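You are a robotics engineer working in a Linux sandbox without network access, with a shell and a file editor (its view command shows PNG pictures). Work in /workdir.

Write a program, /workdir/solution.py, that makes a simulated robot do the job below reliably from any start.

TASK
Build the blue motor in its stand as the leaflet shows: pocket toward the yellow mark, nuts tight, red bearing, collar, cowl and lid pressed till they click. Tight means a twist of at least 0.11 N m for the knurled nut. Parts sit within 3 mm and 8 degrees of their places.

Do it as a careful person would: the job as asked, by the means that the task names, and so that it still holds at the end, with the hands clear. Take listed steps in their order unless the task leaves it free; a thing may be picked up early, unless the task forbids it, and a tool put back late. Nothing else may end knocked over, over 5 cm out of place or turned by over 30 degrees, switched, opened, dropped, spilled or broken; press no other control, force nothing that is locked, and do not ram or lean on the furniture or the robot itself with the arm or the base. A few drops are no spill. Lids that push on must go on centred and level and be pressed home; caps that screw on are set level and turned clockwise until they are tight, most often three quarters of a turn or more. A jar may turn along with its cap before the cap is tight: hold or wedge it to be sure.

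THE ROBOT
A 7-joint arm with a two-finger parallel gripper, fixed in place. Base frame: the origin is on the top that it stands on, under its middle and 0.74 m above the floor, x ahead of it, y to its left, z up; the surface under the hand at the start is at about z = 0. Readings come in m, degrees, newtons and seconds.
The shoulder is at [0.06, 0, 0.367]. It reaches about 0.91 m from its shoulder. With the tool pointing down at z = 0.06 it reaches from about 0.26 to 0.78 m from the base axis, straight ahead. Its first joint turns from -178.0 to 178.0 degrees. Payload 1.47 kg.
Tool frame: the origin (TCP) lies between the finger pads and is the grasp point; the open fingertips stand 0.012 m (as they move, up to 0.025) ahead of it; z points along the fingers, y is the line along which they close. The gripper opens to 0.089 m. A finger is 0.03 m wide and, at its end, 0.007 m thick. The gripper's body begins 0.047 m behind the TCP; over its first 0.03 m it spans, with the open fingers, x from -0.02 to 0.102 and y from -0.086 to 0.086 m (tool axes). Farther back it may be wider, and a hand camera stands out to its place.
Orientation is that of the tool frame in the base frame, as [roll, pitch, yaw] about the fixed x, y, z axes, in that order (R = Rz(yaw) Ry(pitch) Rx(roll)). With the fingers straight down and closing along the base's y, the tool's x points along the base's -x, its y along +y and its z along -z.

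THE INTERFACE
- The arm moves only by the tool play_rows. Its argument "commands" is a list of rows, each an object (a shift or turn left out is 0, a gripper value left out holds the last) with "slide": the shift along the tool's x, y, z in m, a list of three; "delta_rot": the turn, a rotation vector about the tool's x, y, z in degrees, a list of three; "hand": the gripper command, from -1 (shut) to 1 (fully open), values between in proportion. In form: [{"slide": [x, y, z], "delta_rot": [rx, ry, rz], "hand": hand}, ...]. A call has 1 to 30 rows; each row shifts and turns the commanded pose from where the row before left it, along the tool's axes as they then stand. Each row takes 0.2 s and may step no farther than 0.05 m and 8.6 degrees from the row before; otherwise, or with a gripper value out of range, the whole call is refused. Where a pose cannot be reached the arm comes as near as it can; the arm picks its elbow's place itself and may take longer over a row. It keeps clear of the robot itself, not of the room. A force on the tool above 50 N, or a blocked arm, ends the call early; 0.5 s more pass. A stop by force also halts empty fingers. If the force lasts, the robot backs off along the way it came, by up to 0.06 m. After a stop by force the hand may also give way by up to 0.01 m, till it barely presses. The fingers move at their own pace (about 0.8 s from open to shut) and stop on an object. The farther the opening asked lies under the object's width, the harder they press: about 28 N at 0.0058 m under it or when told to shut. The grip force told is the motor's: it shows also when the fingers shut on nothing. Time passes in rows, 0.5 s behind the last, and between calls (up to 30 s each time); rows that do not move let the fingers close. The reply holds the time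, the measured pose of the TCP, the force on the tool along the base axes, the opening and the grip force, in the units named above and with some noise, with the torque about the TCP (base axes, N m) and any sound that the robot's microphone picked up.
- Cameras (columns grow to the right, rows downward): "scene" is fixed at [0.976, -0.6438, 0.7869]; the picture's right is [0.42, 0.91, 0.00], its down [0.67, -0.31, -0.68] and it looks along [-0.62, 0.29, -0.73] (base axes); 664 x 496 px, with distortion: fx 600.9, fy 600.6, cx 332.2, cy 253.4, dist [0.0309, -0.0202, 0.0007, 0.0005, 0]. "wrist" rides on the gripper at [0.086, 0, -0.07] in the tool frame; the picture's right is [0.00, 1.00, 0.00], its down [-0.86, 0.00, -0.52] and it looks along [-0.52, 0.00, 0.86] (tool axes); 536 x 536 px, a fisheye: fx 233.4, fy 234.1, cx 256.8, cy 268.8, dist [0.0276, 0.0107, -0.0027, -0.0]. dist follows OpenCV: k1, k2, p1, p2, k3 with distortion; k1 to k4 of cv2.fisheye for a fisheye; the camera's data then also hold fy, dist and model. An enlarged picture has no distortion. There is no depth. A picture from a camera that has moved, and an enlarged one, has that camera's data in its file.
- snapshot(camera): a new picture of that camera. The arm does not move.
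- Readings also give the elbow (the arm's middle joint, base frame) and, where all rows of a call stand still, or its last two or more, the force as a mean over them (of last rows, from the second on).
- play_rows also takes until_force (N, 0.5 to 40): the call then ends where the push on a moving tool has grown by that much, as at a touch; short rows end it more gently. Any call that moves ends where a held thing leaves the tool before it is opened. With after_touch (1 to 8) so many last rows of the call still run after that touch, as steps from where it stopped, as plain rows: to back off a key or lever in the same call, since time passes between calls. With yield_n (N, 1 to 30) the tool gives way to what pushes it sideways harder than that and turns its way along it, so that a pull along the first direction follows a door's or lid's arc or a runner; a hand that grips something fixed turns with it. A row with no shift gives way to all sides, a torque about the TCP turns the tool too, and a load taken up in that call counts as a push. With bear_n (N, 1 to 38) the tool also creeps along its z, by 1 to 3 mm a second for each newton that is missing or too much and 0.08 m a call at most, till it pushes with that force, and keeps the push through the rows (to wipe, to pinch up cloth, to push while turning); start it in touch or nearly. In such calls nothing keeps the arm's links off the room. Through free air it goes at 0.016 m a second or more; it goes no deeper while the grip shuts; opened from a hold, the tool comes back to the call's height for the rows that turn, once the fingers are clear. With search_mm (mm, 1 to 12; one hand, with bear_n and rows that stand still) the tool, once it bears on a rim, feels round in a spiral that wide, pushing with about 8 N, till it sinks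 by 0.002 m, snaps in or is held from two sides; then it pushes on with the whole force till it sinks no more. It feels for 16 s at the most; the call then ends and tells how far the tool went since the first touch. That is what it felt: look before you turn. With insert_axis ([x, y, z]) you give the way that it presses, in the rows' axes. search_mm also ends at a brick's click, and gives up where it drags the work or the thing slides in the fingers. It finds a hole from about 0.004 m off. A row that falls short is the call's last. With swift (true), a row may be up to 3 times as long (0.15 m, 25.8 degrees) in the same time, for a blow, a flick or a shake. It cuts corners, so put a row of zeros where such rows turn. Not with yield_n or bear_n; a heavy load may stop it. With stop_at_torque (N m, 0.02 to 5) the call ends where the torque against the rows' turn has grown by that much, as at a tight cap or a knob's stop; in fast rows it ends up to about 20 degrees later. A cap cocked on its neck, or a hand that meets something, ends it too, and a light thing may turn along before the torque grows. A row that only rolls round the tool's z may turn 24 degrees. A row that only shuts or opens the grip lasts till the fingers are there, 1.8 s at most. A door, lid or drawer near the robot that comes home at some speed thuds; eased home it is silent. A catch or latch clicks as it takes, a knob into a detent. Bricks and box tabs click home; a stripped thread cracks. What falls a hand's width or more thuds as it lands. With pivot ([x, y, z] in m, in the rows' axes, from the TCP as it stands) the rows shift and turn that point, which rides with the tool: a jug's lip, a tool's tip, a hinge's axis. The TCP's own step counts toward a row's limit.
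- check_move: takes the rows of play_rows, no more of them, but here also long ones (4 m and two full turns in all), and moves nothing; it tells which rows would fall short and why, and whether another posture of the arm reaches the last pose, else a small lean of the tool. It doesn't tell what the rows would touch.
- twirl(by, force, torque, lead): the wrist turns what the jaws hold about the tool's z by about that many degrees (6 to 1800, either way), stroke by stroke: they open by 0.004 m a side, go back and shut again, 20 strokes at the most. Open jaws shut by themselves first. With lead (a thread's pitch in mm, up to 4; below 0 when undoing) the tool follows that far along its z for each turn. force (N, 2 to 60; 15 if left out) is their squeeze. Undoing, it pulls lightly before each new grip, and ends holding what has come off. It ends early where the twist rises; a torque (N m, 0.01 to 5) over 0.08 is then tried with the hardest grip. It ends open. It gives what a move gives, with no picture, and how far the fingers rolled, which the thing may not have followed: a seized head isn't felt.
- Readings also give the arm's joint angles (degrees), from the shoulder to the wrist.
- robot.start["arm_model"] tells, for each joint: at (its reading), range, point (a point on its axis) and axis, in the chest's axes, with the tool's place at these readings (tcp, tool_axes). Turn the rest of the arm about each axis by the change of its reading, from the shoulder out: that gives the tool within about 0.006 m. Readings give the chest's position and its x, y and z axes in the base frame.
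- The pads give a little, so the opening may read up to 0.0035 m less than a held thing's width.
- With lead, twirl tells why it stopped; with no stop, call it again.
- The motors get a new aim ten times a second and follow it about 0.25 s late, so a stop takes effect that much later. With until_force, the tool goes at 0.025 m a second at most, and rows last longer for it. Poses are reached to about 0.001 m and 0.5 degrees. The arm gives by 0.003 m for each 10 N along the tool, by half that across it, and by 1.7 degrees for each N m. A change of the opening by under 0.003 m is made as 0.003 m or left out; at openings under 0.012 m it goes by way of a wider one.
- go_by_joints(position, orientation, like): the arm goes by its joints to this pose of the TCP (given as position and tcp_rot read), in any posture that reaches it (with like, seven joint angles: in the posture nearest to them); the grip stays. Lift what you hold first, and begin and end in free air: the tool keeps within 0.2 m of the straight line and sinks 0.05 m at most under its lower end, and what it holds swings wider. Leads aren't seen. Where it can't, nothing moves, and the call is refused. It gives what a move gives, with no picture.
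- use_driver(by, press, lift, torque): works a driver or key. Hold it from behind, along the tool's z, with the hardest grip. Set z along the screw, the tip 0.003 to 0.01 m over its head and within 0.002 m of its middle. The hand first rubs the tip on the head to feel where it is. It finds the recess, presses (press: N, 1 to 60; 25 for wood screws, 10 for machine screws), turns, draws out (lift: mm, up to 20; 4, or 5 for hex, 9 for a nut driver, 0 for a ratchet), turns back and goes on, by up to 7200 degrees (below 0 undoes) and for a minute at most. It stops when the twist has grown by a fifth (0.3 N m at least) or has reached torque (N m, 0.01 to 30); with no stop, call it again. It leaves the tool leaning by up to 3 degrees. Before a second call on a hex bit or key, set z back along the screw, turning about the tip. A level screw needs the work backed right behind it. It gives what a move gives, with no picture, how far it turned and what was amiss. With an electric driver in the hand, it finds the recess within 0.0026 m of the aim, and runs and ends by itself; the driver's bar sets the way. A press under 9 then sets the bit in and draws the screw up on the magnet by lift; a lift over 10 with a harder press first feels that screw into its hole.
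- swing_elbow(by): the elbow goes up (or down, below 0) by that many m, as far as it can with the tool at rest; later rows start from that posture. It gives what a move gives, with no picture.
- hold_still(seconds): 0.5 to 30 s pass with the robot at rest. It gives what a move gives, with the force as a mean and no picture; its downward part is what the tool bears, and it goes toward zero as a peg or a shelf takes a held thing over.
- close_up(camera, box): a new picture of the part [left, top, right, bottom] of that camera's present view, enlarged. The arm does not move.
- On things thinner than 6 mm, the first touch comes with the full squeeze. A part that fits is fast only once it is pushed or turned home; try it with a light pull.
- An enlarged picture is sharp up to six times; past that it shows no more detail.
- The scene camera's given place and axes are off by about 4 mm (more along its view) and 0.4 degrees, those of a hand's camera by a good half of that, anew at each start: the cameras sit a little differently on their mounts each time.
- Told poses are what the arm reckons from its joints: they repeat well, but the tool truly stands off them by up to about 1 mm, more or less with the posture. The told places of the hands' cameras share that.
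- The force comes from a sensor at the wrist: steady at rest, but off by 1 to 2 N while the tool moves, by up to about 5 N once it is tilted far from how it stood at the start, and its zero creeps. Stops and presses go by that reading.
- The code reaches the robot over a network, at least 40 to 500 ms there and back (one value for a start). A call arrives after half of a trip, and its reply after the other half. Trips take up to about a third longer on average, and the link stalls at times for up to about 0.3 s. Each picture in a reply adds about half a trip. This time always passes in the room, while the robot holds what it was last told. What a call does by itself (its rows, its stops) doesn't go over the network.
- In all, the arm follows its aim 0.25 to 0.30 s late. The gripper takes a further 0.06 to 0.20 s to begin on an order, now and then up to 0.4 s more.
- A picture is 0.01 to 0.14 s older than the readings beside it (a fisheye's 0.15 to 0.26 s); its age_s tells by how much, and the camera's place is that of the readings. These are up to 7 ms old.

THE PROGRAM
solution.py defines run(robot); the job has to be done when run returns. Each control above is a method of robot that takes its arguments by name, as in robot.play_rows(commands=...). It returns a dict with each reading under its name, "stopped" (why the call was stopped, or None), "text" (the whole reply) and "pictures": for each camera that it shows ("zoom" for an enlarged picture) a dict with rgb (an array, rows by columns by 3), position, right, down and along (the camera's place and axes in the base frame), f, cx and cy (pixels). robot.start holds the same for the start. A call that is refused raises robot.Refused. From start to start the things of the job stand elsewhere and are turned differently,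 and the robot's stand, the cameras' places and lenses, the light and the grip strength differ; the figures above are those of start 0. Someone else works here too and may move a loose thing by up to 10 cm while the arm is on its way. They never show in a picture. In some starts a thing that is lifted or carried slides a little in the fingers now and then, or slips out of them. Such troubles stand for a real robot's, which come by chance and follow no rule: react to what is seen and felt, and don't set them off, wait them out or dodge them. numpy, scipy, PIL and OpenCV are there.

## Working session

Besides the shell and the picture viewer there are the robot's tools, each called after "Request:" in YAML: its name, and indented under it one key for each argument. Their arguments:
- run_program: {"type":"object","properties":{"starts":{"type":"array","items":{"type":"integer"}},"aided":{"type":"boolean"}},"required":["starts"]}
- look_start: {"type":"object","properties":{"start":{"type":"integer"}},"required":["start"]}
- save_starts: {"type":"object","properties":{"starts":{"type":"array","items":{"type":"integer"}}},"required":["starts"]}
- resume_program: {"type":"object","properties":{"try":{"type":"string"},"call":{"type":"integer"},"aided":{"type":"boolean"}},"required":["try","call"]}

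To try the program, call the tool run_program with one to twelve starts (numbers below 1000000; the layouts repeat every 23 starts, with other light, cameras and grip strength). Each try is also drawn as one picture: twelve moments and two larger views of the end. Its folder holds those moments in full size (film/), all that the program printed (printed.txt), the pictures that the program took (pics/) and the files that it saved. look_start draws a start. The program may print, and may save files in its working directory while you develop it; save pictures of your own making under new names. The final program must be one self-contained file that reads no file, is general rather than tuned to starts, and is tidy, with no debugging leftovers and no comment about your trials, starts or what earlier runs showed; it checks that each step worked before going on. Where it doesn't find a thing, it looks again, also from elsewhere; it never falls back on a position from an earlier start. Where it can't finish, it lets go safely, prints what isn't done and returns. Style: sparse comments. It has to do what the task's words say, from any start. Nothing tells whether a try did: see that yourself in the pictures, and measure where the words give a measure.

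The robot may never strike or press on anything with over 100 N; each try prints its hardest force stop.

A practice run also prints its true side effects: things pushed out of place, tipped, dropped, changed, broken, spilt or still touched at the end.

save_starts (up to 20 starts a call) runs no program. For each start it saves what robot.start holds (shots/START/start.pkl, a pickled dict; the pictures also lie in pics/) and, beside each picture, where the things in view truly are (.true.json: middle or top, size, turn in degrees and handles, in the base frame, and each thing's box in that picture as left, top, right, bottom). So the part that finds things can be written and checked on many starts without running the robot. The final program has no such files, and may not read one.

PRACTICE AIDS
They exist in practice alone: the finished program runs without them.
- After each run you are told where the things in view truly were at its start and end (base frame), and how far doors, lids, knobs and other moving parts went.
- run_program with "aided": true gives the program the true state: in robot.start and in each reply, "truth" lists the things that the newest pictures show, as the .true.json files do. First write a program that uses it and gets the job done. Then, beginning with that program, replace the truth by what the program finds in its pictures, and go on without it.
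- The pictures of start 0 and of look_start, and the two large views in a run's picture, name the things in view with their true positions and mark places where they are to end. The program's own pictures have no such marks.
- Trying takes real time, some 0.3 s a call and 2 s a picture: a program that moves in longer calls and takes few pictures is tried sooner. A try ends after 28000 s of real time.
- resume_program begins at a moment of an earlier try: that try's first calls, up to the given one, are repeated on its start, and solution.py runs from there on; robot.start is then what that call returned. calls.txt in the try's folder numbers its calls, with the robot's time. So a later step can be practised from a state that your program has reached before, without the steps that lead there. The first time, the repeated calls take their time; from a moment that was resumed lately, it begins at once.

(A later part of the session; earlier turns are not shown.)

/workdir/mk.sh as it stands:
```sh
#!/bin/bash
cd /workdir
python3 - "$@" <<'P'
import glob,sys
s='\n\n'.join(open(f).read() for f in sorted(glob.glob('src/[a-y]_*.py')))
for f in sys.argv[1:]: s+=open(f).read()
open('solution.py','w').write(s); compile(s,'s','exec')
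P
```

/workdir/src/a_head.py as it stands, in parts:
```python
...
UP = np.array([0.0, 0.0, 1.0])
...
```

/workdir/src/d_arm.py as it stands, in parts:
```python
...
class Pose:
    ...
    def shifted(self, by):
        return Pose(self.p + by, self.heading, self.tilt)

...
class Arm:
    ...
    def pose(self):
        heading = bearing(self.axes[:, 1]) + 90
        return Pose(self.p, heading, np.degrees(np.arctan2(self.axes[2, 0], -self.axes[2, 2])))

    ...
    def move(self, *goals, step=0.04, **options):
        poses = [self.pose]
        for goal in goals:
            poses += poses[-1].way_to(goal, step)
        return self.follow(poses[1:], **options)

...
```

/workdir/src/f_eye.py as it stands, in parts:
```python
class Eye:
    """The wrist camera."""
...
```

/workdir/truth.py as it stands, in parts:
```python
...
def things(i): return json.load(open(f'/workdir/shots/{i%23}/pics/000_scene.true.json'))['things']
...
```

Request:
run_program:
  starts: [0,1,2,3,4,5,6,7]
  aided: true

```text
start 0: the program ran to its end; ended at 224 s after 121 calls; force stops 0; side effects: none; picture: runs/019_start0/film.png
truly, at the start (base frame, m): drive end shield middle [0.232, -0.139, 0.04], turned 130.0 degrees; blue motor stator middle [0.117, -0.186, 0.025], turned -27.0 degrees; cage rotor middle [0.388, -0.349, 0.064], turned -56.0 degrees; bearing spacer middle [0.622, -0.367, 0.004], turned -162.0 degrees; green sealed bearing middle [0.708, -0.28, 0.004], turned 99.0 degrees; fan end shield middle [0.7, -0.354, 0.009], turned -89.0 degrees; cooling fan middle [0.468, -0.056, 0.006], turned -32.0 degrees; little yellow capacitor middle [0.503, -0.25, 0.022], turned 134.0 degrees; red sealed bearing middle [0.46, -0.371, 0.004],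 turned -106.0 degrees; knurled nut middle [0.487, -0.313, 0.007], turned -172.0 degrees; knurled nut middle [0.277, -0.411, 0.007], turned 16.0 degrees; knurled nut middle [0.532, -0.424, 0.007], turned -74.0 degrees; knurled nut middle [0.141, -0.415, 0.007], turned -118.0 degrees; fan collar middle [0.323, -0.165, 0.004], turned 43.0 degrees; blue fan cowl middle [0.571, -0.299, 0.018], turned -66.0 degrees; pocket lid middle [0.285, -0.31, 0.009], turned 15.0 degrees
truly, at the end (base frame, m): drive end shield middle [0.218, -0.151, 0.031], turned -77.0 degrees; blue motor stator middle [0.151, -0.3, 0.025], turned -29.0 degrees; cage rotor middle [0.388, -0.349, 0.064], turned -56.0 degrees; bearing spacer middle [0.622, -0.367, 0.004], turned -162.0 degrees; green sealed bearing middle [0.708, -0.28, 0.004], turned 99.0 degrees; fan end shield middle [0.685, -0.134, 0.009], turned -72.0 degrees; cooling fan middle [0.468, -0.056, 0.006], turned -32.0 degrees; little yellow capacitor middle [0.503, -0.25, 0.022], turned 134.0 degrees; red sealed bearing middle [0.46, -0.371, 0.004], turned -106.0 degrees; knurled nut middle [0.487, -0.313, 0.007], turned -172.0 degrees; knurled nut middle [0.277, -0.411, 0.007], turned 16.0 degrees; knurled nut middle [0.532, -0.424, 0.007], turned -74.0 degrees; knurled nut middle [0.141, -0.415, 0.007], turned -118.0 degrees; fan collar middle [0.355, -0.104, 0.004], turned 55.0 degrees; blue fan cowl middle [0.571, -0.299, 0.018], turned -66.0 degrees; pocket lid middle [0.285, -0.31, 0.009], turned 15.0 degrees
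Not finished: the arm was stopped: stopped in row 11: the held thing left the tool; the commanded pose is now the measured one
built 0 calls 121 real 123 cpu 18

start 1: the program ran to its end; ended at 1635 s after 663 calls; force stops 0; side effects: none; picture: runs/019_start1/film.png
truly, at the start (base frame, m): drive end shield middle [0.248, 0.329, 0.04], turned -115.0 degrees; blue motor stator middle [0.382, -0.002, 0.025], turned -70.0 degrees; cage rotor middle [0.535, 0.299, 0.064], turned -135.0 degrees; bearing spacer middle [0.415, 0.51, 0.004], turned 18.0 degrees; green sealed bearing middle [0.586, 0.249, 0.004], turned 111.0 degrees; fan end shield middle [0.674, 0.287, 0.009], turned 154.0 degrees; cooling fan middle [0.639, 0.411, 0.006], turned 28.0 degrees; little yellow capacitor middle [0.299, 0.231, 0.022], turned -153.0 degrees; red sealed bearing middle [0.474, 0.079, 0.004], turned 107.0 degrees; knurled nut middle [0.399, 0.182, 0.007], turned -144.0 degrees; knurled nut middle [0.419, 0.132, 0.007], turned 115.0 degrees; knurled nut middle [0.553, 0.148, 0.007], turned 109.0 degrees; knurled nut middle [0.596, 0.374, 0.007], turned -155.0 degrees; fan collar middle [0.489, 0.197, 0.004], turned 4.0 degrees; blue fan cowl middle [0.749, 0.368, 0.018], turned 97.0 degrees; pocket lid middle [0.421, 0.394, 0.009], turned 56.0 degrees
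truly, at the end (base frame, m): drive end shield middle [0.442, 0.265, 0.08], turned -135.0 degrees; blue motor stator middle [0.454, 0.254, 0.074], turned 45.0 degrees; fan end shield middle [0.442, 0.266, 0.105], turned 135.0 degrees; cooling fan middle [0.442, 0.266, 0.121], turned 37.0 degrees; little yellow capacitor middle [0.299, 0.231, 0.022], turned -153.0 degrees; knurled nut middle [0.442, 0.303, 0.114], turned -153.0 degrees; knurled nut middle [0.442, 0.228, 0.114], turned -83.0 degrees; knurled nut middle [0.48, 0.265, 0.114], turned 108.0 degrees; knurled nut middle [0.405, 0.265, 0.114], turned -177.0 degrees; fan collar middle [0.442, 0.266, 0.131], turned 62.0 degrees; blue fan cowl middle [0.442, 0.266, 0.126], turned 120.0 degrees; pocket lid middle [0.421, 0.394, 0.009], turned 56.0 degrees; rotor rest middle [0.513, 0.421, 0.024], turned 45.0 degrees; leaflet middle [0.191, 0.492, 0.133], turned 45.0 degrees
Not finished: the arm was stopped: stopped in row 2: the held thing left the tool; the commanded pose is now the measured one
built 13 calls 663 real 974 cpu 42

start 2: the program ran to its end; ended at 584 s after 373 calls; force stops 0; side effects: none; picture: runs/019_start2/film.png
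truly, at the start (base frame, m): drive end shield middle [0.271, -0.004, 0.04], turned -160.0 degrees; blue motor stator middle [0.427, 0.263, 0.025], turned -92.0 degrees; cage rotor middle [0.541, -0.052, 0.064], turned 136.0 degrees; bearing spacer middle [0.552, 0.05, 0.004], turned -159.0 degrees; green sealed bearing middle [0.795, 0.095, 0.004], turned 133.0 degrees; fan end shield middle [0.875, 0.134, 0.009], turned -105.0 degrees; cooling fan middle [0.809, -0.026, 0.006], turned 105.0 degrees; little yellow capacitor middle [0.429, 0.144, 0.022], turned 42.0 degrees; red sealed bearing middle [0.624, 0.238, 0.004], turned 63.0 degrees; knurled nut middle [0.272, 0.204, 0.007], turned -53.0 degrees; knurled nut middle [0.35, -0.049, 0.007], turned 79.0 degrees; knurled nut middle [0.712, -0.06, 0.007], turned -102.0 degrees; knurled nut middle [0.461, 0.024, 0.007], turned 55.0 degrees; fan collar middle [0.789, 0.051, 0.004], turned 69.0 degrees; blue fan cowl middle [0.655, 0.021, 0.018], turned 153.0 degrees; pocket lid middle [0.292, 0.137, 0.009], turned -21.0 degrees
truly, at the end (base frame, m): drive end shield middle [0.551, 0.126, 0.08], turned -90.0 degrees; blue motor stator middle [0.551, 0.109, 0.074], turned 0.0 degrees; cage rotor middle [0.551, 0.126, 0.074], turned 142.0 degrees; bearing spacer middle [0.552, 0.05, 0.004], turned -159.0 degrees; green sealed bearing middle [0.684, 0.095, 0.004], turned 135.0 degrees; fan end shield middle [0.875, 0.134, 0.009], turned -105.0 degrees; cooling fan middle [0.475, -0.01, 0.006], turned 106.0 degrees; little yellow capacitor middle [0.429, 0.144, 0.022], turned 42.0 degrees; knurled nut middle [0.272, 0.204, 0.007], turned -53.0 degrees; knurled nut middle [0.35, -0.049, 0.007], turned 79.0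 degrees; knurled nut middle [0.712, -0.06, 0.007], turned -102.0 degrees; knurled nut middle [0.461, 0.025, 0.007], turned 56.0 degrees; fan collar middle [0.656, -0.054, 0.004], turned 59.0 degrees; blue fan cowl middle [0.655, 0.021, 0.018], turned 153.0 degrees; pocket lid middle [0.292, 0.137, 0.009], turned -21.0 degrees; rotor rest middle [0.71, 0.185, 0.024], turned 0.0 degrees
Not finished: the spacer could not be picked up
built 4 calls 373 real 312 cpu 53

start 3: the program ran to its end; ended at 335 s after 238 calls; force stops 0; side effects: none; picture: runs/019_start3/film.png
truly, at the start (base frame, m): drive end shield middle [-0.007, -0.348, 0.04], turned -79.0 degrees; blue motor stator middle [0.091, -0.186, 0.025], turned 123.0 degrees; cage rotor middle [0.373, -0.363, 0.064], turned -163.0 degrees; bearing spacer middle [0.209, -0.302, 0.004], turned 49.0 degrees; green sealed bearing middle [0.228, -0.341, 0.004], turned 50.0 degrees; fan end shield middle [0.209, -0.636, 0.009], turned -132.0 degrees; cooling fan middle [0.238, -0.543, 0.006], turned 37.0 degrees; little yellow capacitor middle [0.168, -0.233, 0.022], turned 5.0 degrees; red sealed bearing middle [0.135, -0.556, 0.004], turned 114.0 degrees; knurled nut middle [0.019, -0.527, 0.007], turned -86.0 degrees; knurled nut middle [0.103, -0.514, 0.007], turned -41.0 degrees; knurled nut middle [0.452, -0.7, 0.007], turned 25.0 degrees; knurled nut middle [0.104, -0.596, 0.007], turned -151.0 degrees; fan collar middle [0.268, -0.323, 0.004], turned 144.0 degrees; blue fan cowl middle [0.408, -0.595, 0.018], turned 55.0 degrees; pocket lid middle [0.244, -0.255, 0.009], turned 65.0 degrees
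truly, at the end (base frame, m): drive end shield middle [0.159, -0.406, 0.08], turned -45.0 degrees; blue motor stator middle [0.147, -0.418, 0.074], turned -44.0 degrees; cage rotor middle [0.158, -0.407, 0.074], turned -159.0 degrees; bearing spacer middle [0.209, -0.302, 0.004], turned 49.0 degrees; green sealed bearing middle [0.286, -0.385, 0.004], turned 54.0 degrees; fan end shield middle [0.209, -0.636, 0.009], turned -132.0 degrees; cooling fan middle [0.238, -0.543, 0.006], turned 37.0 degrees; little yellow capacitor middle [0.168, -0.233, 0.022], turned 5.0 degrees; knurled nut middle [0.019, -0.527, 0.007], turned -86.0 degrees; knurled nut middle [0.103, -0.514, 0.007], turned -41.0 degrees; knurled nut middle [0.328, -0.576, 0.007], turned 20.0 degrees; knurled nut middle [0.104, -0.596, 0.007], turned -151.0 degrees; fan collar middle [0.268, -0.323, 0.004], turned 144.0 degrees; blue fan cowl middle [0.408, -0.595, 0.018], turned 55.0 degrees; pocket lid middle [0.244, -0.255, 0.009], turned 65.0 degrees; leaflet middle [0.392, -0.139, 0.133], turned -45.0 degrees
Not finished: the rotor does not sit in its place
built 3 calls 238 real 188 cpu 22

start 4: the program ran to its end; ended at 444 s after 335 calls; force stops 0; side effects: none; picture: runs/019_start4/film.png
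truly, at the start (base frame, m): drive end shield middle [0.422, 0.187, 0.04], turned 160.0 degrees; blue motor stator middle [0.183, 0.248, 0.025], turned 51.0 degrees; cage rotor middle [0.734, 0.526, 0.064], turned -83.0 degrees; bearing spacer middle [0.54, 0.534, 0.004], turned 85.0 degrees; green sealed bearing middle [0.269, 0.254, 0.004], turned -140.0 degrees; fan end shield middle [0.644, 0.469, 0.009], turned 179.0 degrees; cooling fan middle [0.314, 0.498, 0.006], turned 146.0 degrees; little yellow capacitor middle [0.278, 0.385, 0.022], turned 82.0 degrees; red sealed bearing middle [0.547, 0.248, 0.004], turned 107.0 degrees; knurled nut middle [0.205, 0.452, 0.007], turned 121.0 degrees; knurled nut middle [0.383, 0.081, 0.007], turned -142.0 degrees; knurled nut middle [0.497, 0.228, 0.007], turned 65.0 degrees; knurled nut middle [0.307, 0.224, 0.007], turned -168.0 degrees; fan collar middle [0.599, 0.577, 0.004], turned -119.0 degrees; blue fan cowl middle [0.471, 0.389, 0.018], turned 69.0 degrees; pocket lid middle [0.472, 0.281, 0.009], turned -168.0 degrees
truly, at the end (base frame, m): drive end shield middle [0.372, 0.336, 0.08], turned -135.0 degrees; blue motor stator middle [0.382, 0.322, 0.074], turned 36.0 degrees; cage rotor middle [0.372, 0.336, 0.074], turned -77.0 degrees; bearing spacer middle [0.373, 0.336, 0.094], turned 80.0 degrees; green sealed bearing middle [0.269, 0.254, 0.004], turned -140.0 degrees; fan end shield middle [0.644, 0.469, 0.009], turned 179.0 degrees; cooling fan middle [0.314, 0.498, 0.006], turned 146.0 degrees; little yellow capacitor middle [0.278, 0.385, 0.022], turned 82.0 degrees; knurled nut middle [0.205, 0.452, 0.007], turned 121.0 degrees; knurled nut middle [0.383, 0.081, 0.007], turned -142.0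 degrees; knurled nut middle [0.497, 0.228, 0.007], turned 65.0 degrees; knurled nut middle [0.307, 0.224, 0.007], turned -168.0 degrees; fan collar middle [0.541, 0.314, 0.004], turned -133.0 degrees; blue fan cowl middle [0.471, 0.389, 0.018], turned 69.0 degrees; pocket lid middle [0.472, 0.281, 0.009], turned -168.0 degrees; rotor rest middle [0.442, 0.491, 0.024], turned 45.0 degrees
Not finished: the spacer does not sit in its place
built 4 calls 335 real 239 cpu 32

start 5: the program ran to its end; ended at 435 s after 267 calls; force stops 0; side effects: none; picture: runs/019_start5/film.png
truly, at the start (base frame, m): drive end shield middle [0.369, -0.338, 0.04], turned -38.0 degrees; blue motor stator middle [0.234, -0.317, 0.025], turned 85.0 degrees; cage rotor middle [0.339, -0.152, 0.064], turned -6.0 degrees; bearing spacer middle [0.597, -0.277, 0.004], turned -138.0 degrees; green sealed bearing middle [0.769, -0.179, 0.004], turned 89.0 degrees; fan end shield middle [0.722, -0.373, 0.009], turned 177.0 degrees; cooling fan middle [0.661, -0.269, 0.006], turned -165.0 degrees; little yellow capacitor middle [0.327, -0.255, 0.022], turned 59.0 degrees; red sealed bearing middle [0.56, -0.075, 0.004], turned 79.0 degrees; knurled nut middle [0.076, -0.316, 0.007], turned 156.0 degrees; knurled nut middle [0.228, -0.163, 0.007], turned 155.0 degrees; knurled nut middle [0.514, -0.349, 0.007], turned -121.0 degrees; knurled nut middle [0.243, -0.427, 0.007], turned -40.0 degrees; fan collar middle [0.372, -0.222, 0.004], turned -26.0 degrees; blue fan cowl middle [0.839, -0.244, 0.018], turned 27.0 degrees; pocket lid middle [0.529, -0.128, 0.009], turned 115.0 degrees
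truly, at the end (base frame, m): drive end shield middle [0.45, -0.225, 0.08], turned 0.0 degrees; blue motor stator middle [0.45, -0.242, 0.074], turned 0.0 degrees; cage rotor middle [0.45, -0.226, 0.074], turned 24.0 degrees; bearing spacer middle [0.597, -0.277, 0.004], turned -138.0 degrees; green sealed bearing middle [0.691, -0.09, 0.004], turned 94.0 degrees; fan end shield middle [0.585, -0.359, 0.009], turned 173.0 degrees; cooling fan middle [0.661, -0.269, 0.006], turned -165.0 degrees; little yellow capacitor middle [0.327, -0.255, 0.022], turned 59.0 degrees; knurled nut middle [0.076, -0.316, 0.007], turned 156.0 degrees; knurled nut middle [0.228, -0.163, 0.007], turned 155.0 degrees; knurled nut middle [0.514, -0.349, 0.007], turned -121.0 degrees; knurled nut middle [0.243, -0.427, 0.007], turned -40.0 degrees; fan collar middle [0.27, -0.224, 0.004], turned -38.0 degrees; blue fan cowl middle [0.451, -0.09, 0.018], turned 32.0 degrees; pocket lid middle [0.529, -0.128, 0.009], turned 115.0 degrees; rotor rest middle [0.61, -0.165, 0.024], turned 0.0 degrees
Not finished: the rotor does not sit in its place
built 3 calls 267 real 216 cpu 24

start 6: the program ran to its end; ended at 84 s after 69 calls; force stops 0; side effects: none; picture: runs/019_start6/film.png
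truly, at the start (base frame, m): drive end shield middle [0.3, 0.063, 0.04], turned -145.0 degrees; blue motor stator middle [0.178, 0.053, 0.025], turned 42.0 degrees; cage rotor middle [0.197, 0.151, 0.064], turned -139.0 degrees; bearing spacer middle [0.286, 0.228, 0.004], turned -64.0 degrees; green sealed bearing middle [0.456, 0.128, 0.004], turned 6.0 degrees; fan end shield middle [0.595, 0.362, 0.009], turned -134.0 degrees; cooling fan middle [0.698, 0.424, 0.006], turned 107.0 degrees; little yellow capacitor middle [0.531, 0.423, 0.022], turned 87.0 degrees; red sealed bearing middle [0.257, 0.002, 0.004], turned 58.0 degrees; knurled nut middle [0.23, 0.094, 0.007], turned 23.0 degrees; knurled nut middle [0.283, -0.056, 0.007], turned 95.0 degrees; knurled nut middle [0.369, 0.032, 0.007], turned -48.0 degrees; knurled nut middle [0.301, 0.296, 0.007], turned -27.0 degrees; fan collar middle [0.507, 0.175, 0.004], turned 164.0 degrees; blue fan cowl middle [0.588, 0.51, 0.018], turned -49.0 degrees; pocket lid middle [0.382, -0.045, 0.009], turned -62.0 degrees
truly, at the end (base frame, m): drive end shield middle [0.3, 0.063, 0.04], turned -145.0 degrees; blue motor stator middle [0.178, 0.053, 0.025], turned 42.0 degrees; cage rotor middle [0.197, 0.151, 0.064], turned -139.0 degrees; bearing spacer middle [0.286, 0.228, 0.004], turned -64.0 degrees; green sealed bearing middle [0.456, 0.128, 0.004], turned 6.0 degrees; fan end shield middle [0.595, 0.362, 0.009], turned -134.0 degrees; cooling fan middle [0.698, 0.424, 0.006], turned 107.0 degrees; little yellow capacitor middle [0.531, 0.423, 0.022], turned 87.0 degrees; red sealed bearing middle [0.257, 0.002, 0.004], turned 58.0 degrees; knurled nut middle [0.23, 0.094, 0.007], turned 23.0 degrees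; knurled nut middle [0.283, -0.056, 0.007], turned 95.0 degrees; knurled nut middle [0.369, 0.032, 0.007], turned -48.0 degrees; knurled nut middle [0.301, 0.296, 0.007], turned -27.0 degrees; fan collar middle [0.507, 0.175, 0.004], turned 164.0 degrees; blue fan cowl middle [0.588, 0.51, 0.018], turned -49.0 degrees; pocket lid middle [0.382, -0.045, 0.009], turned -62.0 degrees
       ~~~~~~~~~~~~~~~~~~~~^^^^^^^^^^^^^^^^^^^^^^^^^^
  File "solution.py", line 1209, in g
    s.n+=1; s.last=r=f(**a)
                     ~^^^^^
           ~~~~~~~~~~~~^^
Refused: row 1 steps farther than a row can; nothing moved

built 0 calls 69 real 69 cpu 13

start 7: the program ran to its end; ended at 581 s after 401 calls; force stops 0; side effects: none; picture: runs/019_start7/film.png
truly, at the start (base frame, m): drive end shield middle [0.366, -0.022, 0.04], turned 180.0 degrees; blue motor stator middle [0.24, -0.113, 0.025], turned 3.0 degrees; cage rotor middle [0.512, -0.1, 0.07], turned -5.0 degrees; bearing spacer middle [0.67, -0.194, 0.004], turned -133.0 degrees; green sealed bearing middle [0.852, -0.127, 0.004], turned -45.0 degrees; fan end shield middle [0.778, -0.055, 0.009], turned 66.0 degrees; cooling fan middle [0.467, 0.028, 0.006], turned -178.0 degrees; little yellow capacitor middle [0.51, -0.249, 0.022], turned 120.0 degrees; red sealed bearing middle [0.356, -0.163, 0.004], turned -142.0 degrees; knurled nut middle [0.279, -0.009, 0.007], turned -28.0 degrees; knurled nut middle [0.561, -0.259, 0.007], turned -129.0 degrees; knurled nut middle [0.388, -0.315, 0.007], turned -15.0 degrees; knurled nut middle [0.432, -0.199, 0.007], turned -94.0 degrees; fan collar middle [0.718, -0.32, 0.004], turned -22.0 degrees; blue fan cowl middle [0.637, -0.266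, 0.018], turned -157.0 degrees; pocket lid middle [0.371, -0.233, 0.009], turned -76.0 degrees
truly, at the end (base frame, m): drive end shield middle [0.45, -0.125, 0.08], turned 180.0 degrees; blue motor stator middle [0.451, -0.141, 0.074], turned 0.0 degrees; cage rotor middle [0.512, -0.1, 0.07], turned -5.0 degrees; bearing spacer middle [0.67, -0.194, 0.004], turned -133.0 degrees; green sealed bearing middle [0.691, 0.01, 0.004], turned -35.0 degrees; fan end shield middle [0.781, -0.053, 0.009], turned 65.0 degrees; cooling fan middle [0.467, 0.028, 0.006], turned -178.0 degrees; little yellow capacitor middle [0.51, -0.249, 0.022], turned 120.0 degrees; knurled nut middle [0.279, -0.009, 0.007], turned -28.0 degrees; knurled nut middle [0.561, -0.259, 0.007], turned -129.0 degrees; knurled nut middle [0.388, -0.315, 0.007], turned -15.0 degrees; knurled nut middle [0.434, -0.245, 0.007], turned -99.0 degrees; fan collar middle [0.6, -0.2, 0.004], turned -17.0 degrees; blue fan cowl middle [0.637, -0.266, 0.018], turned -157.0 degrees; pocket lid middle [0.371, -0.233, 0.009], turned -76.0 degrees; rotor rest middle [0.61, -0.065, 0.024], turned 0.0 degrees
Not finished: the rotor was not found
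built 3 calls 401 real 323 cpu 61
```

```bash
cd /workdir; cut -c1-190 runs/019_start0/log.txt; echo; cut -c1-190 runs/019_start1/log.txt | grep -v twirl | tail -62
```

```text
[31] sweep [-260.   -0.    0.]
[43] sweep [20.  0.  0.]
[52] sweep [300.  -0.   0.]
[52] survey [ 398.6 -224.9    0. ] -0.0 drive:0.66 red b:0.89 stato:0.71 rotor:0.81 space:0.90 green:0.93 fan e:0.91 knurl:0.99 knurl:0.99 knurl:0.97 knurl:0.97 fan:0.82 colla:0.96 cowl:0.97
[64] lift stator True [-275.6   54.1    0. ] tilt -15 roll 0 w 61.9 [14.9  0.  55.5] 
[69] set_down [-239.7  -59.6    0. ]
[81] lift fan end shield True [ 299.9 -128.9    0. ] tilt 10 roll 30 w 64.1 [-6.1  0.  25.8] 
[86] set_down [285.1  90.3   0. ]
[101] lift collar True [-77.2  60.4   0. ] tilt 0 roll 31 w 14.8 [12.  -0.  25.7] 
[104]    * play_rows {'until_force': 3} stopped in row 13: the force on the tool changed by as much as was asked; the commanded pose now lies on the row's line, as far along as the tool got
[106] set_down [-45.1 120.2   0. ]
[120] lift drive end shield True [-168.4   86.     0. ] plain roll 34 w 79.5 [-0.6 -0.  73.2] 
[121]    * play_rows {} heard: thud | stopped in row 11: the held thing left the tool; the commanded pose is now the measured one

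[332]   locate green bearing [-0.4  1.5 97.9] yaw -51.5 q 0.67 TRUE [  0.3   0.5 101. ] z[0.097, 0.104] tilt0 yaw131.0
[332] DONE green bearing t 517
[344] lift fan end shield True [ 179.4 -148.4    0. ] plain roll 39 w 64.0 [-0.5 -0.  24.9] 
[348]   in hand [  0.3   1.1 154.6] w 64.0 place [-0.4  1.5 96. ] TRUE [  1.    1.2 163. ] z[0.154, 0.172] tilt0 yaw135.0
[353]   bear 8 yield_n foot [ 0.2  0.2 96.1] w 64.0 [0.81, -1.55, 3.31]
[363]   locate fan end shield [-0.5  1.3 97. ] yaw 0.0 q 0.76 TRUE [  0.3   0.5 105. ] z[0.096, 0.113] tilt0 yaw135.0
[363] DONE fan end shield t 564
[375] lift knurled nut True [-119.5  -13.     0. ] plain roll -20 w 16.0 [ 0.9  0.  33.2] 
[379]   in hand [ 25.7  28.7 154.7] w 16.0 place [ 25.9  27.8 111.7] TRUE [ 27.1  28.8 162. ] z[0.155, 0.169] tilt1 yaw-108.0
[386]   bear 4 yield_n foot [ 25.9  26.5 116.9] w 16.0 [-0.48, -2.25, 3.04]
[387]    * play_rows {'bear_n': 8, 'search_mm': 3} mean force: [-0.1, -2.66, 5.7] | the tool went since the first touch: [-0.0003, -0.0014, -0.0055] | stopped in row 5: it sank and bears aga
[387]   bear 8 search_mm foot [ 25.4  26.  111.1] w 16.0 [-0.1, -2.66, 5.7]
[388]   bear 4 yield_n foot [ 25.4  25.9 111.1] w 16.0 [-0.62, -1.54, 4.1]
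[401]   bear 4 yield_n tips [ 25.9  27.9 121.1] w 0.0 [-0.66, -0.71, 2.74]
[402] DONE knurled nut t 781
[414] lift knurled nut True [-110.2  -78.     0. ] plain roll 0 w 16.0 [-0.5  0.  33.2] 
[418]   in hand [-26.5 -25.7 155.9] w 16.0 place [-27.  -25.2 111.7] TRUE [-25.8 -25.7 163. ] z[0.156, 0.17] tilt0 yaw140.0
[424]   bear 4 yield_n foot [-27.1 -26.4 114.2] w 16.0 [0.8, -1.59, 2.08]
[437]   bear 4 yield_n tips [-26.9 -25.1 121.3] w 0.0 [-1.32, -0.81, 2.66]
[438] DONE knurled nut t 1000
[443] measure MISS knurled nut [ 163.9 -180.9    0. ] TRUE [186.3 -32.5   7. ] z[0.0, 0.014] tilt0 yaw-155.0
[447] measure MISS knurled nut [ 212.8 -164.2    0. ] TRUE [186.3 -32.5   7. ] z[0.0, 0.014] tilt0 yaw-155.0
[454] sweep [ 212.8 -164.2    0. ]
[466] lift knurled nut True [185.9 -31.9   0. ] plain roll 0 w 15.6 [-0.1  0.  34. ] 
[470]   in hand [-26.4  27.9 155.5] w 15.6 place [-27.1  27.8 111.7] TRUE [-25.9  28.  163. ] z[0.156, 0.17] tilt0 yaw-146.0
[472]   bear 4 yield_n foot [-27.2  26.  111.8] w 15.6 [0.0, -2.22, 2.1]
[487]   bear 4 yield_n tips [-26.8  27.5 121.2] w 0.0 [-1.32, -1.13, 2.77]
[488] DONE knurled nut t 1217
[495] sweep [-260.  100.    0.]
[502] sweep [ 20. 100.   0.]
[509] sweep [300. 100.   0.]
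[517] sweep [-260. -120.    0.]
[524] sweep [  20. -120.    0.]
[539] lift knurled nut True [  -4.  -161.1    0. ] plain roll 0 w 16.0 [ 0.4  0.  32.7] 
[543]   in hand [ 25.8 -25.7 155.3] w 16.0 place [ 26.  -25.2 111.7] TRUE [ 26.5 -25.7 162. ] z[0.155, 0.169] tilt0 yaw138.0
[548]   bear 4 yield_n foot [ 25.7 -26.4 117.3] w 16.0 [-0.62, -1.81, 2.84]
[549]    * play_rows {'bear_n': 8, 'search_mm': 3} mean force: [0.96, -1.64, 6.95] | the tool went since the first touch: [0.0005, -0.0019, -0.0005] | stopped in row 5: it sank and bears aga
[549]   bear 8 search_mm foot [ 25.4 -28.4 111.2] w 16.0 [0.96, -1.64, 6.95]
[550]   bear 4 yield_n foot [ 25.5 -28.3 111.1] w 16.0 [-3.09, 1.08, 4.06]
[564]   bear 4 yield_n tips [ 26.3 -25.  121.1] w 0.0 [-1.29, -1.15, 2.77]
[565] DONE knurled nut t 1481
[580] lift fan True [  75.9 -179.8    0. ] plain roll 0 w 44.8 [ 0.7 -0.  24.2] 
[584]   in hand [ -0.5   1.6 154.8] w 44.8 place [ -0.5   1.3 114.7] TRUE [  0.3   1.9 161. ] z[0.155, 0.167] tilt0 yaw37.0
[589]   bear 5 yield_n foot [  0.7   0.4 115.2] w 44.8 [0.53, -0.46, 1.9]
[599]   locate fan [  0.3   0.3 114.6] yaw -51.6 q 0.72 TRUE [  1.   -0.2 121. ] z[0.115, 0.127] tilt1 yaw37.0
[599] DONE fan t 1529
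[613] lift collar True [ -45.2 -119.4    0. ] plain roll -30 w 14.8 [-1.  -0.  26.9] 
[617]   in hand [ -0.4   0.  155.1] w 14.8 place [  0.3   0.3 127. ] TRUE [  1.7   0.5 159. ] z[0.155, 0.163] tilt0 yaw54.0
[622]   bear 5 yield_n foot [  1.4  -0.3 128.2] w 14.8 [-0.53, -0.96, 3.13]
[632]   bear 4 yield_n tips [  1.7   0.  136.7] w 8.0 [-0.24, -0.27, 2.46]
[633]   bear 15 yield_n tips [  2.8   0.2 136.4] w 8.0 [-2.89, -1.55, 14.08]
[634]   bear 20 yield_n tips [  2.8   0.2 136.2] w 8.0 [-3.23, -2.03, 19.31]
[635]    * play_rows {'bear_n': 25, 'yield_n': 3} mean force: [-3.2, -2.35, 24.27] | heard: snap
[635]   bear 25 yield_n tips [  2.   -0.  135.2] w 8.4 [-3.2, -2.35, 24.27]
[636] DONE collar t 1590
[648] lift cowl True [ 13.9 166.9   0. ] plain roll 0 w 56.8 [ 0.4 -0.  41.8] 
[652]   in hand [  1.2   0.8 155.3] w 56.8 place [  0.3   0.3 107. ] TRUE [  1.    1.2 173. ] z[0.155, 0.191] tilt0 yaw113.0
[657]   bear 5 yield_n foot [  2.6  -0.  117.4] w 56.8 [0.6, 0.69, 2.17]
[658]    * play_rows {'bear_n': 8, 'search_mm': 3} mean force: [0.77, -0.91, 5.02] | the tool went since the first touch: [-0.002, -0.0011, -0.0091] | stopped in row 5: it sank and bears aga
[658]   bear 8 search_mm foot [  1.   -0.8 108.1] w 56.8 [0.77, -0.91, 5.02]
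[659]   bear 5 yield_n foot [  1.2  -0.9 108. ] w 56.8 [-2.4, -2.0, 4.43]
[663]    * play_rows {} stopped in row 2: the held thing left the tool; the commanded pose is now the measured one
```

```bash
cd /workdir && for s in 2 3 4 5 6 7; do echo "== $s"; cut -c1-170 runs/019_start$s/log.txt | grep -v -E 'in hand|bear [0-9]|DONE|\* play_rows.*snap|^  ' | tail -22; done
```

```text
== 2
[215] lift stator True [-106.7  137.4    0. ] plain roll -37 w 61.9 [-1.3 -0.  54.4] 
[234]   locate stator [ 0.4  1.4 48.6] yaw -0.0 q 0.54 TRUE [  0.6 -17.2  74. ] z[0.049, 0.099] tilt0 yaw1.0
[248] lift rotor True [  -9.5 -176.9    0. ] plain roll 0 w 7.6 [ -0.9  -0.  113. ] 
[264]   locate rotor [ 0.5  1.1 11.9] yaw -19.5 q 0.82 TRUE [ 0.6 -0.2 74. ] z[0.01, 0.138] tilt0 yaw142.0
[271] sweep [-260.  100.    0.]
[278] sweep [ 20. 100.   0.]
[285] sweep [300. 100.   0.]
[292] sweep [-260. -120.    0.]
[299] sweep [  20. -120.    0.]
[307] measure MISS spacer [  1.2 -74.6   0. ] TRUE [  1.5 -76.2   4. ] z[0.0, 0.007] tilt0 yaw-159.0
[314] sweep [  1.2 -74.6   0. ]
[318] measure MISS spacer [  1.4 -74.7   0. ] TRUE [  1.5 -76.2   4. ] z[0.0, 0.007] tilt0 yaw-159.0
[325] sweep [  1.4 -74.7   0. ]
[329] measure MISS spacer [  1.2 -74.6   0. ] TRUE [  1.5 -76.2   4. ] z[0.0, 0.007] tilt0 yaw-159.0
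[336] sweep [  1.2 -74.6   0. ]
[340] measure MISS spacer [  1.7 -74.5   0. ] TRUE [  1.5 -76.2   4. ] z[0.0, 0.007] tilt0 yaw-159.0
[347] sweep [  1.7 -74.5   0. ]
[351] measure MISS spacer [  1.5 -74.5   0. ] TRUE [  1.5 -76.2   4. ] z[0.0, 0.007] tilt0 yaw-159.0
[358] sweep [  1.5 -74.5   0. ]
[362] measure MISS spacer [  1.4 -74.2   0. ] TRUE [  1.5 -76.2   4. ] z[0.0, 0.007] tilt0 yaw-159.0
[369] sweep [  1.4 -74.2   0. ]
[373] measure MISS spacer [  1.5 -74.5   0. ] TRUE [  1.5 -76.2   4. ] z[0.0, 0.007] tilt0 yaw-159.0
== 3
[31] sweep [-260.    0.    0.]
[43] sweep [20. -0.  0.]
[52] sweep [300.  -0.   0.]
[52] survey [ 158.5 -406.3    0. ] -44.9 drive:0.58 red b:0.91 stato:0.61 rotor:0.34 space:0.70 green:0.85 fan e:0.95 knurl:0.99 knurl:0.97 knurl:0.96 knurl:0.96 fan:0.76
[64] lift stator True [-207.4   91.4    0. ] tilt -8 roll 0 w 61.6 [ 9.4  0.  55.9] 
[69] set_down [-284.4  -89.8    0. ]
[83] lift green bearing True [ 2.6 94.4  0. ] tilt 0 roll -60 w 21.9 [-0.9  0.  25.3] 
[86]    * play_rows {'until_force': 3} stopped in row 13: the force on the tool changed by as much as was asked; the commanded pose now lies on the row's line, as far alo
[88] set_down [ 74.9 104.7   0. ]
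[103] lift knurled nut True [414.7  -1.2   0. ] tilt 30 roll 0 w 15.9 [-14.5  -0.   26.6] 
[109] set_down [238.9   0.2   0. ]
[121] lift drive end shield True [-158.8  -76.5    0. ] plain roll -23 w 79.7 [-0.  -0.  72.8] 
[137]   locate drive end shield [-0.5 -0.4 39.6] yaw -0.5 q 1.00 TRUE [ 0.9 -0.2 80. ] z[0.04, 0.119] tilt0 yaw-45.0
[149] lift red bearing True [  88.2 -122.9    0. ] plain roll 0 w 25.7 [-0.1 -0.  28.9] 
[177]   locate red bearing [-0.7 -0.5 42.5] yaw 44.9 q 1.00 TRUE [ 0.2  0.6 48. ] z[0.044, 0.052] tilt0 yaw148.0
[189] lift stator True [-285.2  -91.1    0. ] plain roll -62 w 62.1 [-0.2  0.  54.7] 
[208]   locate stator [-0.9 -0.5 48.3] yaw 0.2 q 0.60 TRUE [  0.2 -16.4  74. ] z[0.049, 0.099] tilt0 yaw-44.0
[221] lift rotor True [120.9 181.6   0. ] plain roll 0 w 7.6 [  0.4  -0.  113.1] 
[238]   locate rotor [-0.7 -0.8  9.7] yaw 15.5 q 0.14 TRUE [ 0.2 -0.9 74. ] z[0.01, 0.138] tilt0 yaw-159.0
== 4
[84] lift spacer True [258.7  22.6   0. ] tilt 10 roll 0 w 14.8 [-6.8  0.  27.3] 
[89] set_down [151.3 151.    0. ]
[93] measure MISS fan end shield [286.6 -97.7   0. ] TRUE [286.3 -96.6   9. ] z[0.0, 0.017] tilt0 yaw179.0
[108] lift collar True [331.4  11.2   0. ] tilt 30 roll 0 w 14.8 [-14.7   0.   27.7] 
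[111]    * play_rows {'until_force': 3} stopped in row 13: the force on the tool changed by as much as was asked; the commanded pose now lies on the row's line, as far al
[113] set_down [ 105.2 -134.9    0. ]
[128] lift drive end shield True [ -68.6 -141.3    0. ] plain roll -3 w 79.6 [-0.4 -0.  73. ] 
[150]   locate drive end shield [ 0.6 -0.5 40. ] yaw -0.1 q 1.00 TRUE [-0.6  0.2 80. ] z[0.04, 0.119] tilt0 yaw-135.0
[165] lift red bearing False [  62.7 -186.1    0. ] plain roll 0 w 39.3 None TRUE [  61.9 -185.4    4. ] z[0.0, 0.008] tilt0 yaw107.0
[169] measure MISS red bearing [  62.7 -186.1    0. ] TRUE [  59.1 -196.8    4. ] z[0.0, 0.008] tilt0 yaw104.0
[173] measure MISS red bearing [  60.  -197.8    0. ] TRUE [  59.1 -196.8    4. ] z[0.0, 0.008] tilt0 yaw104.0
[180] sweep [  60.  -197.8    0. ]
[195] lift red bearing True [  60.2 -197.6    0. ] plain roll 0 w 25.7 [-0.5 -0.  29.2] 
[229]   locate red bearing [-0.6 -0.5 43.5] yaw -44.7 q 1.00 TRUE [-2.   0.2 48. ] z[0.044, 0.052] tilt0 yaw123.0
[242] lift stator True [-197.3   86.5    0. ] plain roll -7 w 62.1 [-0.   0.  54.6] 
[258]   locate stator [ 0.7 -0.7 49. ] yaw -9.2 q 0.76 TRUE [ -3.3 -16.8  74. ] z[0.049, 0.099] tilt0 yaw36.0
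[262] measure MISS rotor [ 165.8 -119.9    0. ] TRUE [ 165.5 -119.2   64. ] z[0.0, 0.128] tilt0 yaw-86.0
[269] sweep [ 165.8 -119.9    0. ]
[281] lift rotor True [ 166.4 -119.9    0. ] plain roll 0 w 7.7 [ -0.5  -0.  112.8] 
[300]   locate rotor [ 0.5 -1.1 11.2] yaw -40.3 q 0.89 TRUE [-0.6  0.2 74. ] z[0.01, 0.138] tilt0 yaw-77.0
[315] lift spacer True [151.1 150.    0. ] plain roll 0 w 14.8 [ 1.  0. 29.] 
[335]   locate spacer [-0.5 -7.5 99.7] yaw -44.7 q 0.28 TRUE [ 0.1 -0.5 94. ] z[0.09, 0.097] tilt0 yaw80.0
== 5
[47] sweep [20. -0.  0.]
[57] sweep [300.  -0.   0.]
[57] survey [ 451.6 -224.6    0. ] 0.0 drive:0.95 red b:0.74 stato:0.81 rotor:0.64 space:0.96 green:0.89 fan e:0.87 knurl:0.98 knurl:0.97 knurl:0.95 knurl:0.83 fan:0.95 c
[70] lift green bearing True [318.7  45.8   0. ] tilt 10 roll 0 w 21.5 [-6.4  0.  27.6] 
[75] set_down [241.6 134.7   0. ]
[90] lift fan end shield True [ 271.7 -147.5    0. ] tilt 20 roll 27 w 64.0 [-13.9   0.   24.9] 
[94]    * play_rows {'until_force': 3} stopped in row 12: the force on the tool changed by as much as was asked; the commanded pose now lies on the row's line, as far alo
[96] set_down [ 135.2 -135.3    0. ]
[108] lift collar True [-78.6   3.4   0. ] tilt -15 roll 40 w 14.7 [ 8.9  0.  27.7] 
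[111]    * play_rows {'until_force': 3} stopped in row 13: the force on the tool changed by as much as was asked; the commanded pose now lies on the row's line, as far al
[113] set_down [-179.9    0.4    0. ]
[125] lift cowl True [388.9 -19.2   0. ] tilt 38 roll 0 w 56.8 [-21.2   0.   40.9] 
[130] set_down [ -0.1 134.3   0. ]
[142] lift drive end shield True [ -80.7 -113.3    0. ] plain roll -35 w 79.5 [-0.5  0.  72.5] 
[163]   locate drive end shield [ 0.7  0.2 38.7] yaw 0.0 q 1.00 TRUE [-0.6 -0.4 80. ] z[0.04, 0.119] tilt0 yaw0.0
[176] lift red bearing True [110.6 150.2   0. ] plain roll 0 w 26.0 [-0.4  0.  28.2] 
[206]   locate red bearing [-0.7  0.9 44.6] yaw -0.0 q 0.91 TRUE [-1.6  0.6 48. ] z[0.044, 0.052] tilt0 yaw87.0
[218] lift stator True [-232.5  -90.4    0. ] plain roll 59 w 62.0 [-0.6 -0.  54.5] 
[234]   locate stator [ 0.5  1.3 49.5] yaw 0.3 q 0.60 TRUE [ -0.6 -16.4  74. ] z[0.049, 0.099] tilt0 yaw0.0
[246] lift rotor True [-110.7   73.     0. ] plain roll 0 w 7.5 [  0.   -0.  113.1] 
[256]    * play_rows {'bear_n': 8, 'search_mm': 3} mean force: [0.06, 0.98, 2.89] | the tool went since the first touch: [-0.0039, -0.0014, -0.0422] | stopped in row 5: i
[267]   locate rotor [-0.5 -0.6 11.3] yaw -4.6 q 0.11 TRUE [-1.6 -1.4 74. ] z[0.01, 0.138] tilt0 yaw24.0
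== 6
[30] sweep [-260.   -0.    0.]
[40] sweep [20.  0.  0.]
[49] sweep [300.  -0.   0.]
[49] survey [370.6 195.7   0. ] 44.9 drive:0.84 red b:0.93 stato:0.54 rotor:0.25 space:0.96 green:0.91 fan e:0.97 knurl:0.84 knurl:0.81 knurl:0.69 knurl:0.63 fan:0.80 col
[68] lift red bearing False [-216.4  -55.     0. ] tilt 38 roll 91 w 32.7 None TRUE [-217.1  -57.2    4. ] z[0.0, 0.008] tilt0 yaw58.0
Traceback (most recent call last):
Refused: row 1 steps farther than a row can; nothing moved
== 7
[200] lift knurled nut True [-18.1 -74.5   0. ] tilt 0 roll -30 w 15.6 [ 0.6  0.  33.6] 
[203]    * play_rows {'until_force': 3} stopped in row 12: the force on the tool changed by as much as was asked; the commanded pose now lies on the row's line, as far al
[205] set_down [ -15.5 -119.4    0. ]
[209] measure MISS knurled nut [362.6  83.1   0. ] TRUE [ 112.3 -134.2    7. ] z[0.0, 0.014] tilt0 yaw-129.0
[222] lift collar True [ 267.9 -195.1    0. ] tilt 10 roll 0 w 14.7 [-6.3  0.  27.9] 
[227] set_down [149.5 -74.4   0. ]
[241] lift drive end shield True [-84.2 103.2   0. ] plain roll -41 w 79.6 [-1.1 -0.  73.7] 
[257]   locate drive end shield [ 0.6 -0.4 39.2] yaw -0.1 q 0.99 TRUE [ 2.1 -0.3 80. ] z[0.04, 0.119] tilt0 yaw180.0
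[269] lift red bearing True [-135.2  -44.6    0. ] plain roll 0 w 26.0 [-0.3  0.  29.1] 
[297]   locate red bearing [-0.6 -0.1 43.2] yaw 0.0 q 0.83 TRUE [ 0.1 -0.3 48. ] z[0.044, 0.052] tilt0 yaw-111.0
[310] lift stator True [-209.3 -120.     0. ] plain roll 31 w 62.1 [ 0.3  0.  54.5] 
[329]   locate stator [ 0.6  1.2 50. ] yaw 0.7 q 0.49 TRUE [  2.2 -16.3  74. ] z[0.049, 0.099] tilt0 yaw0.0
[336] sweep [-260.  100.    0.]
[343] sweep [ 20. 100.   0.]
[350] sweep [300. 100.   0.]
[358] sweep [-260. -120.    0.]
[365] sweep [  20. -120.    0.]
[372] sweep [ 300. -120.    0.]
[380] sweep [-380.    0.    0.]
[387] sweep [-120.    0.    0.]
[394] sweep [160.   0.   0.]
[401] sweep [400.  -0.   0.]
```

```bash
cd /workdir && sed -n '112,122p' runs/019_start0/calls.txt | cut -c1-260; ls runs/019_start0/film; grep -A6 -E '^\[1(5|6)[0-9]\]' runs/019_start4/log.txt | cut -c1-220 | sed -n '1,8p'; grep -B3 'lift red' runs/019_start6/log.txt | cut -c1-300; sed -n '58,70p' runs/019_start6/calls.txt | cut -c1-200; python3 - <<'E'
from t6 import *
for i in range(23):
    print(i,[(t['name'],t['foot_top_z'],t['tilt']) for t in things(i) if t['name'] in SH and (t['foot_top_z'][0]>0.0009 or t['tilt']>0)],end='; ')
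E
```

```text
112 204.4 s swing_elbow
113 205.9 s play_rows
114 207.9 s play_rows
115 209.3 s hold_still
116 209.9 s close_up
117 211.3 s play_rows
118 216.5 s play_rows
119 218.5 s play_rows
120 220.1 s hold_still
121 223.6 s play_rows
00_0s.png
01_17s.png
02_30s.png
03_47s.png
04_64s.png
05_89s.png
06_108s.png
07_120s.png
08_144s.png
09_177s.png
10_198s.png
11_224s.png
[150]   locate drive end shield [ 0.6 -0.5 40. ] yaw -0.1 q 1.00 TRUE [-0.6  0.2 80. ] z[0.04, 0.119] tilt0 yaw-135.0
[150] DONE drive end shield t 200
[165] lift red bearing False [  62.7 -186.1    0. ] plain roll 0 w 39.3 None TRUE [  61.9 -185.4    4. ] z[0.0, 0.008] tilt0 yaw107.0
[169] measure MISS red bearing [  62.7 -186.1    0. ] TRUE [  59.1 -196.8    4. ] z[0.0, 0.008] tilt0 yaw104.0
[173] measure MISS red bearing [  60.  -197.8    0. ] TRUE [  59.1 -196.8    4. ] z[0.0, 0.008] tilt0 yaw104.0
[180] sweep [  60.  -197.8    0. ]
[195] lift red bearing True [  60.2 -197.6    0. ] plain roll 0 w 25.7 [-0.5 -0.  29.2] 
[199]   in hand [  1.3  -0.2 155.4] w 25.7 place [ 0.6 -0.5 44. ] TRUE [  0.1  -0.5 159. ] z[0.155, 0.164] tilt0 yaw123.0
[40] sweep [20.  0.  0.]
[49] sweep [300.  -0.   0.]
[49] survey [370.6 195.7   0. ] 44.9 drive:0.84 red b:0.93 stato:0.54 rotor:0.25 space:0.96 green:0.91 fan e:0.97 knurl:0.84 knurl:0.81 knurl:0.69 knurl:0.63 fan:0.80 colla:0.95 cowl:0.98 capac:0.80 lid:0.94 rotor:0.81
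[68] lift red bearing False [-216.4  -55.     0. ] tilt 38 roll 91 w 32.7 None TRUE [-217.1  -57.2    4. ] z[0.0, 0.008] tilt0 yaw58.0
58 68.6 s hold_still
59 68.7 s close_up
60 69.6 s play_rows
61 70.4 s play_rows
62 71.2 s play_rows
63 72.4 s play_rows
64 78.6 s play_rows
65 80.2 s play_rows
66 81.4 s play_rows
67 82.5 s hold_still
68 83.9 s play_rows
0 []; 1 []; 2 []; 3 []; 4 []; 5 []; 6 []; 7 [('cage rotor', [0.006, 0.134], 0)]; 8 []; 9 []; 10 []; 11 []; 12 []; 13 []; 14 []; 15 []; 16 []; 17 []; 18 []; 19 []; 20 []; 21 []; 22 []; 
```

View /workdir/runs/019_start0/film.png

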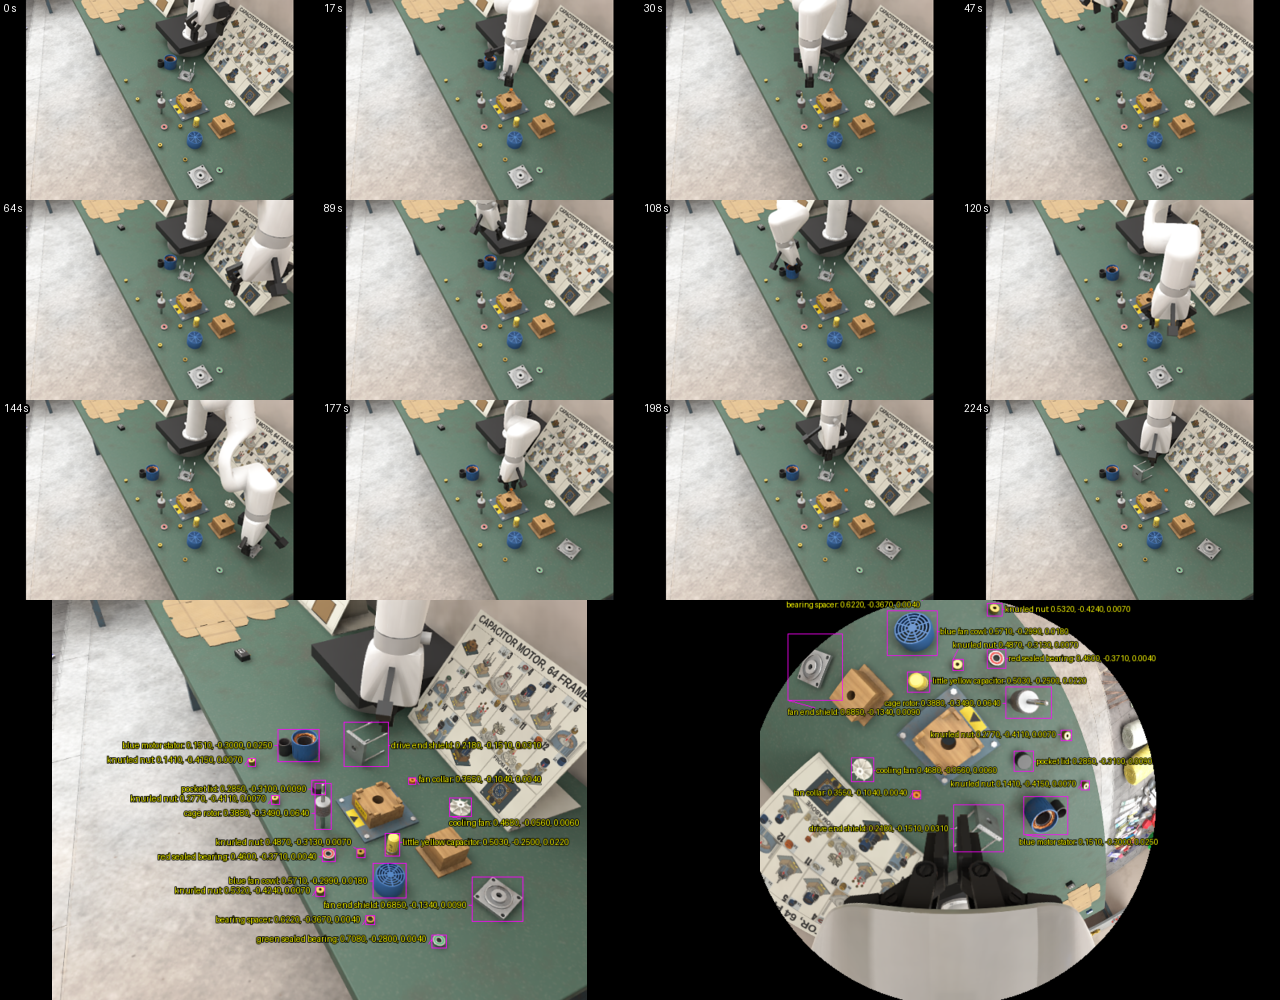

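```bash
cd /workdir && cat > exp3.py <<'E'


def run(robot):
    a=Arm(robot); e=Eye.__new__(Eye)
    for k in range(22):
        ok=a.move(a.pose.shifted(0.01*UP if k<14 else np.array([0.012,-0.006,0])))
        r=robot.close_up(camera='wrist',box=[130,130,390,390])
        t=[t for t in r['truth'] if t['name']=='drive end shield'][0]
        print(k,'%.3f'%a.p[2],'w %.1f'%(a.opening*1e3),a.reply['grip_force'],a.reply['ft_force'],np.round((t['centre']-a.p)*1000,1),t['tilt'],t['yaw'],a.reply['stopped'] or '')
        if not ok: break
E
./mk.sh exp3.py
```

```text
(no output)
```

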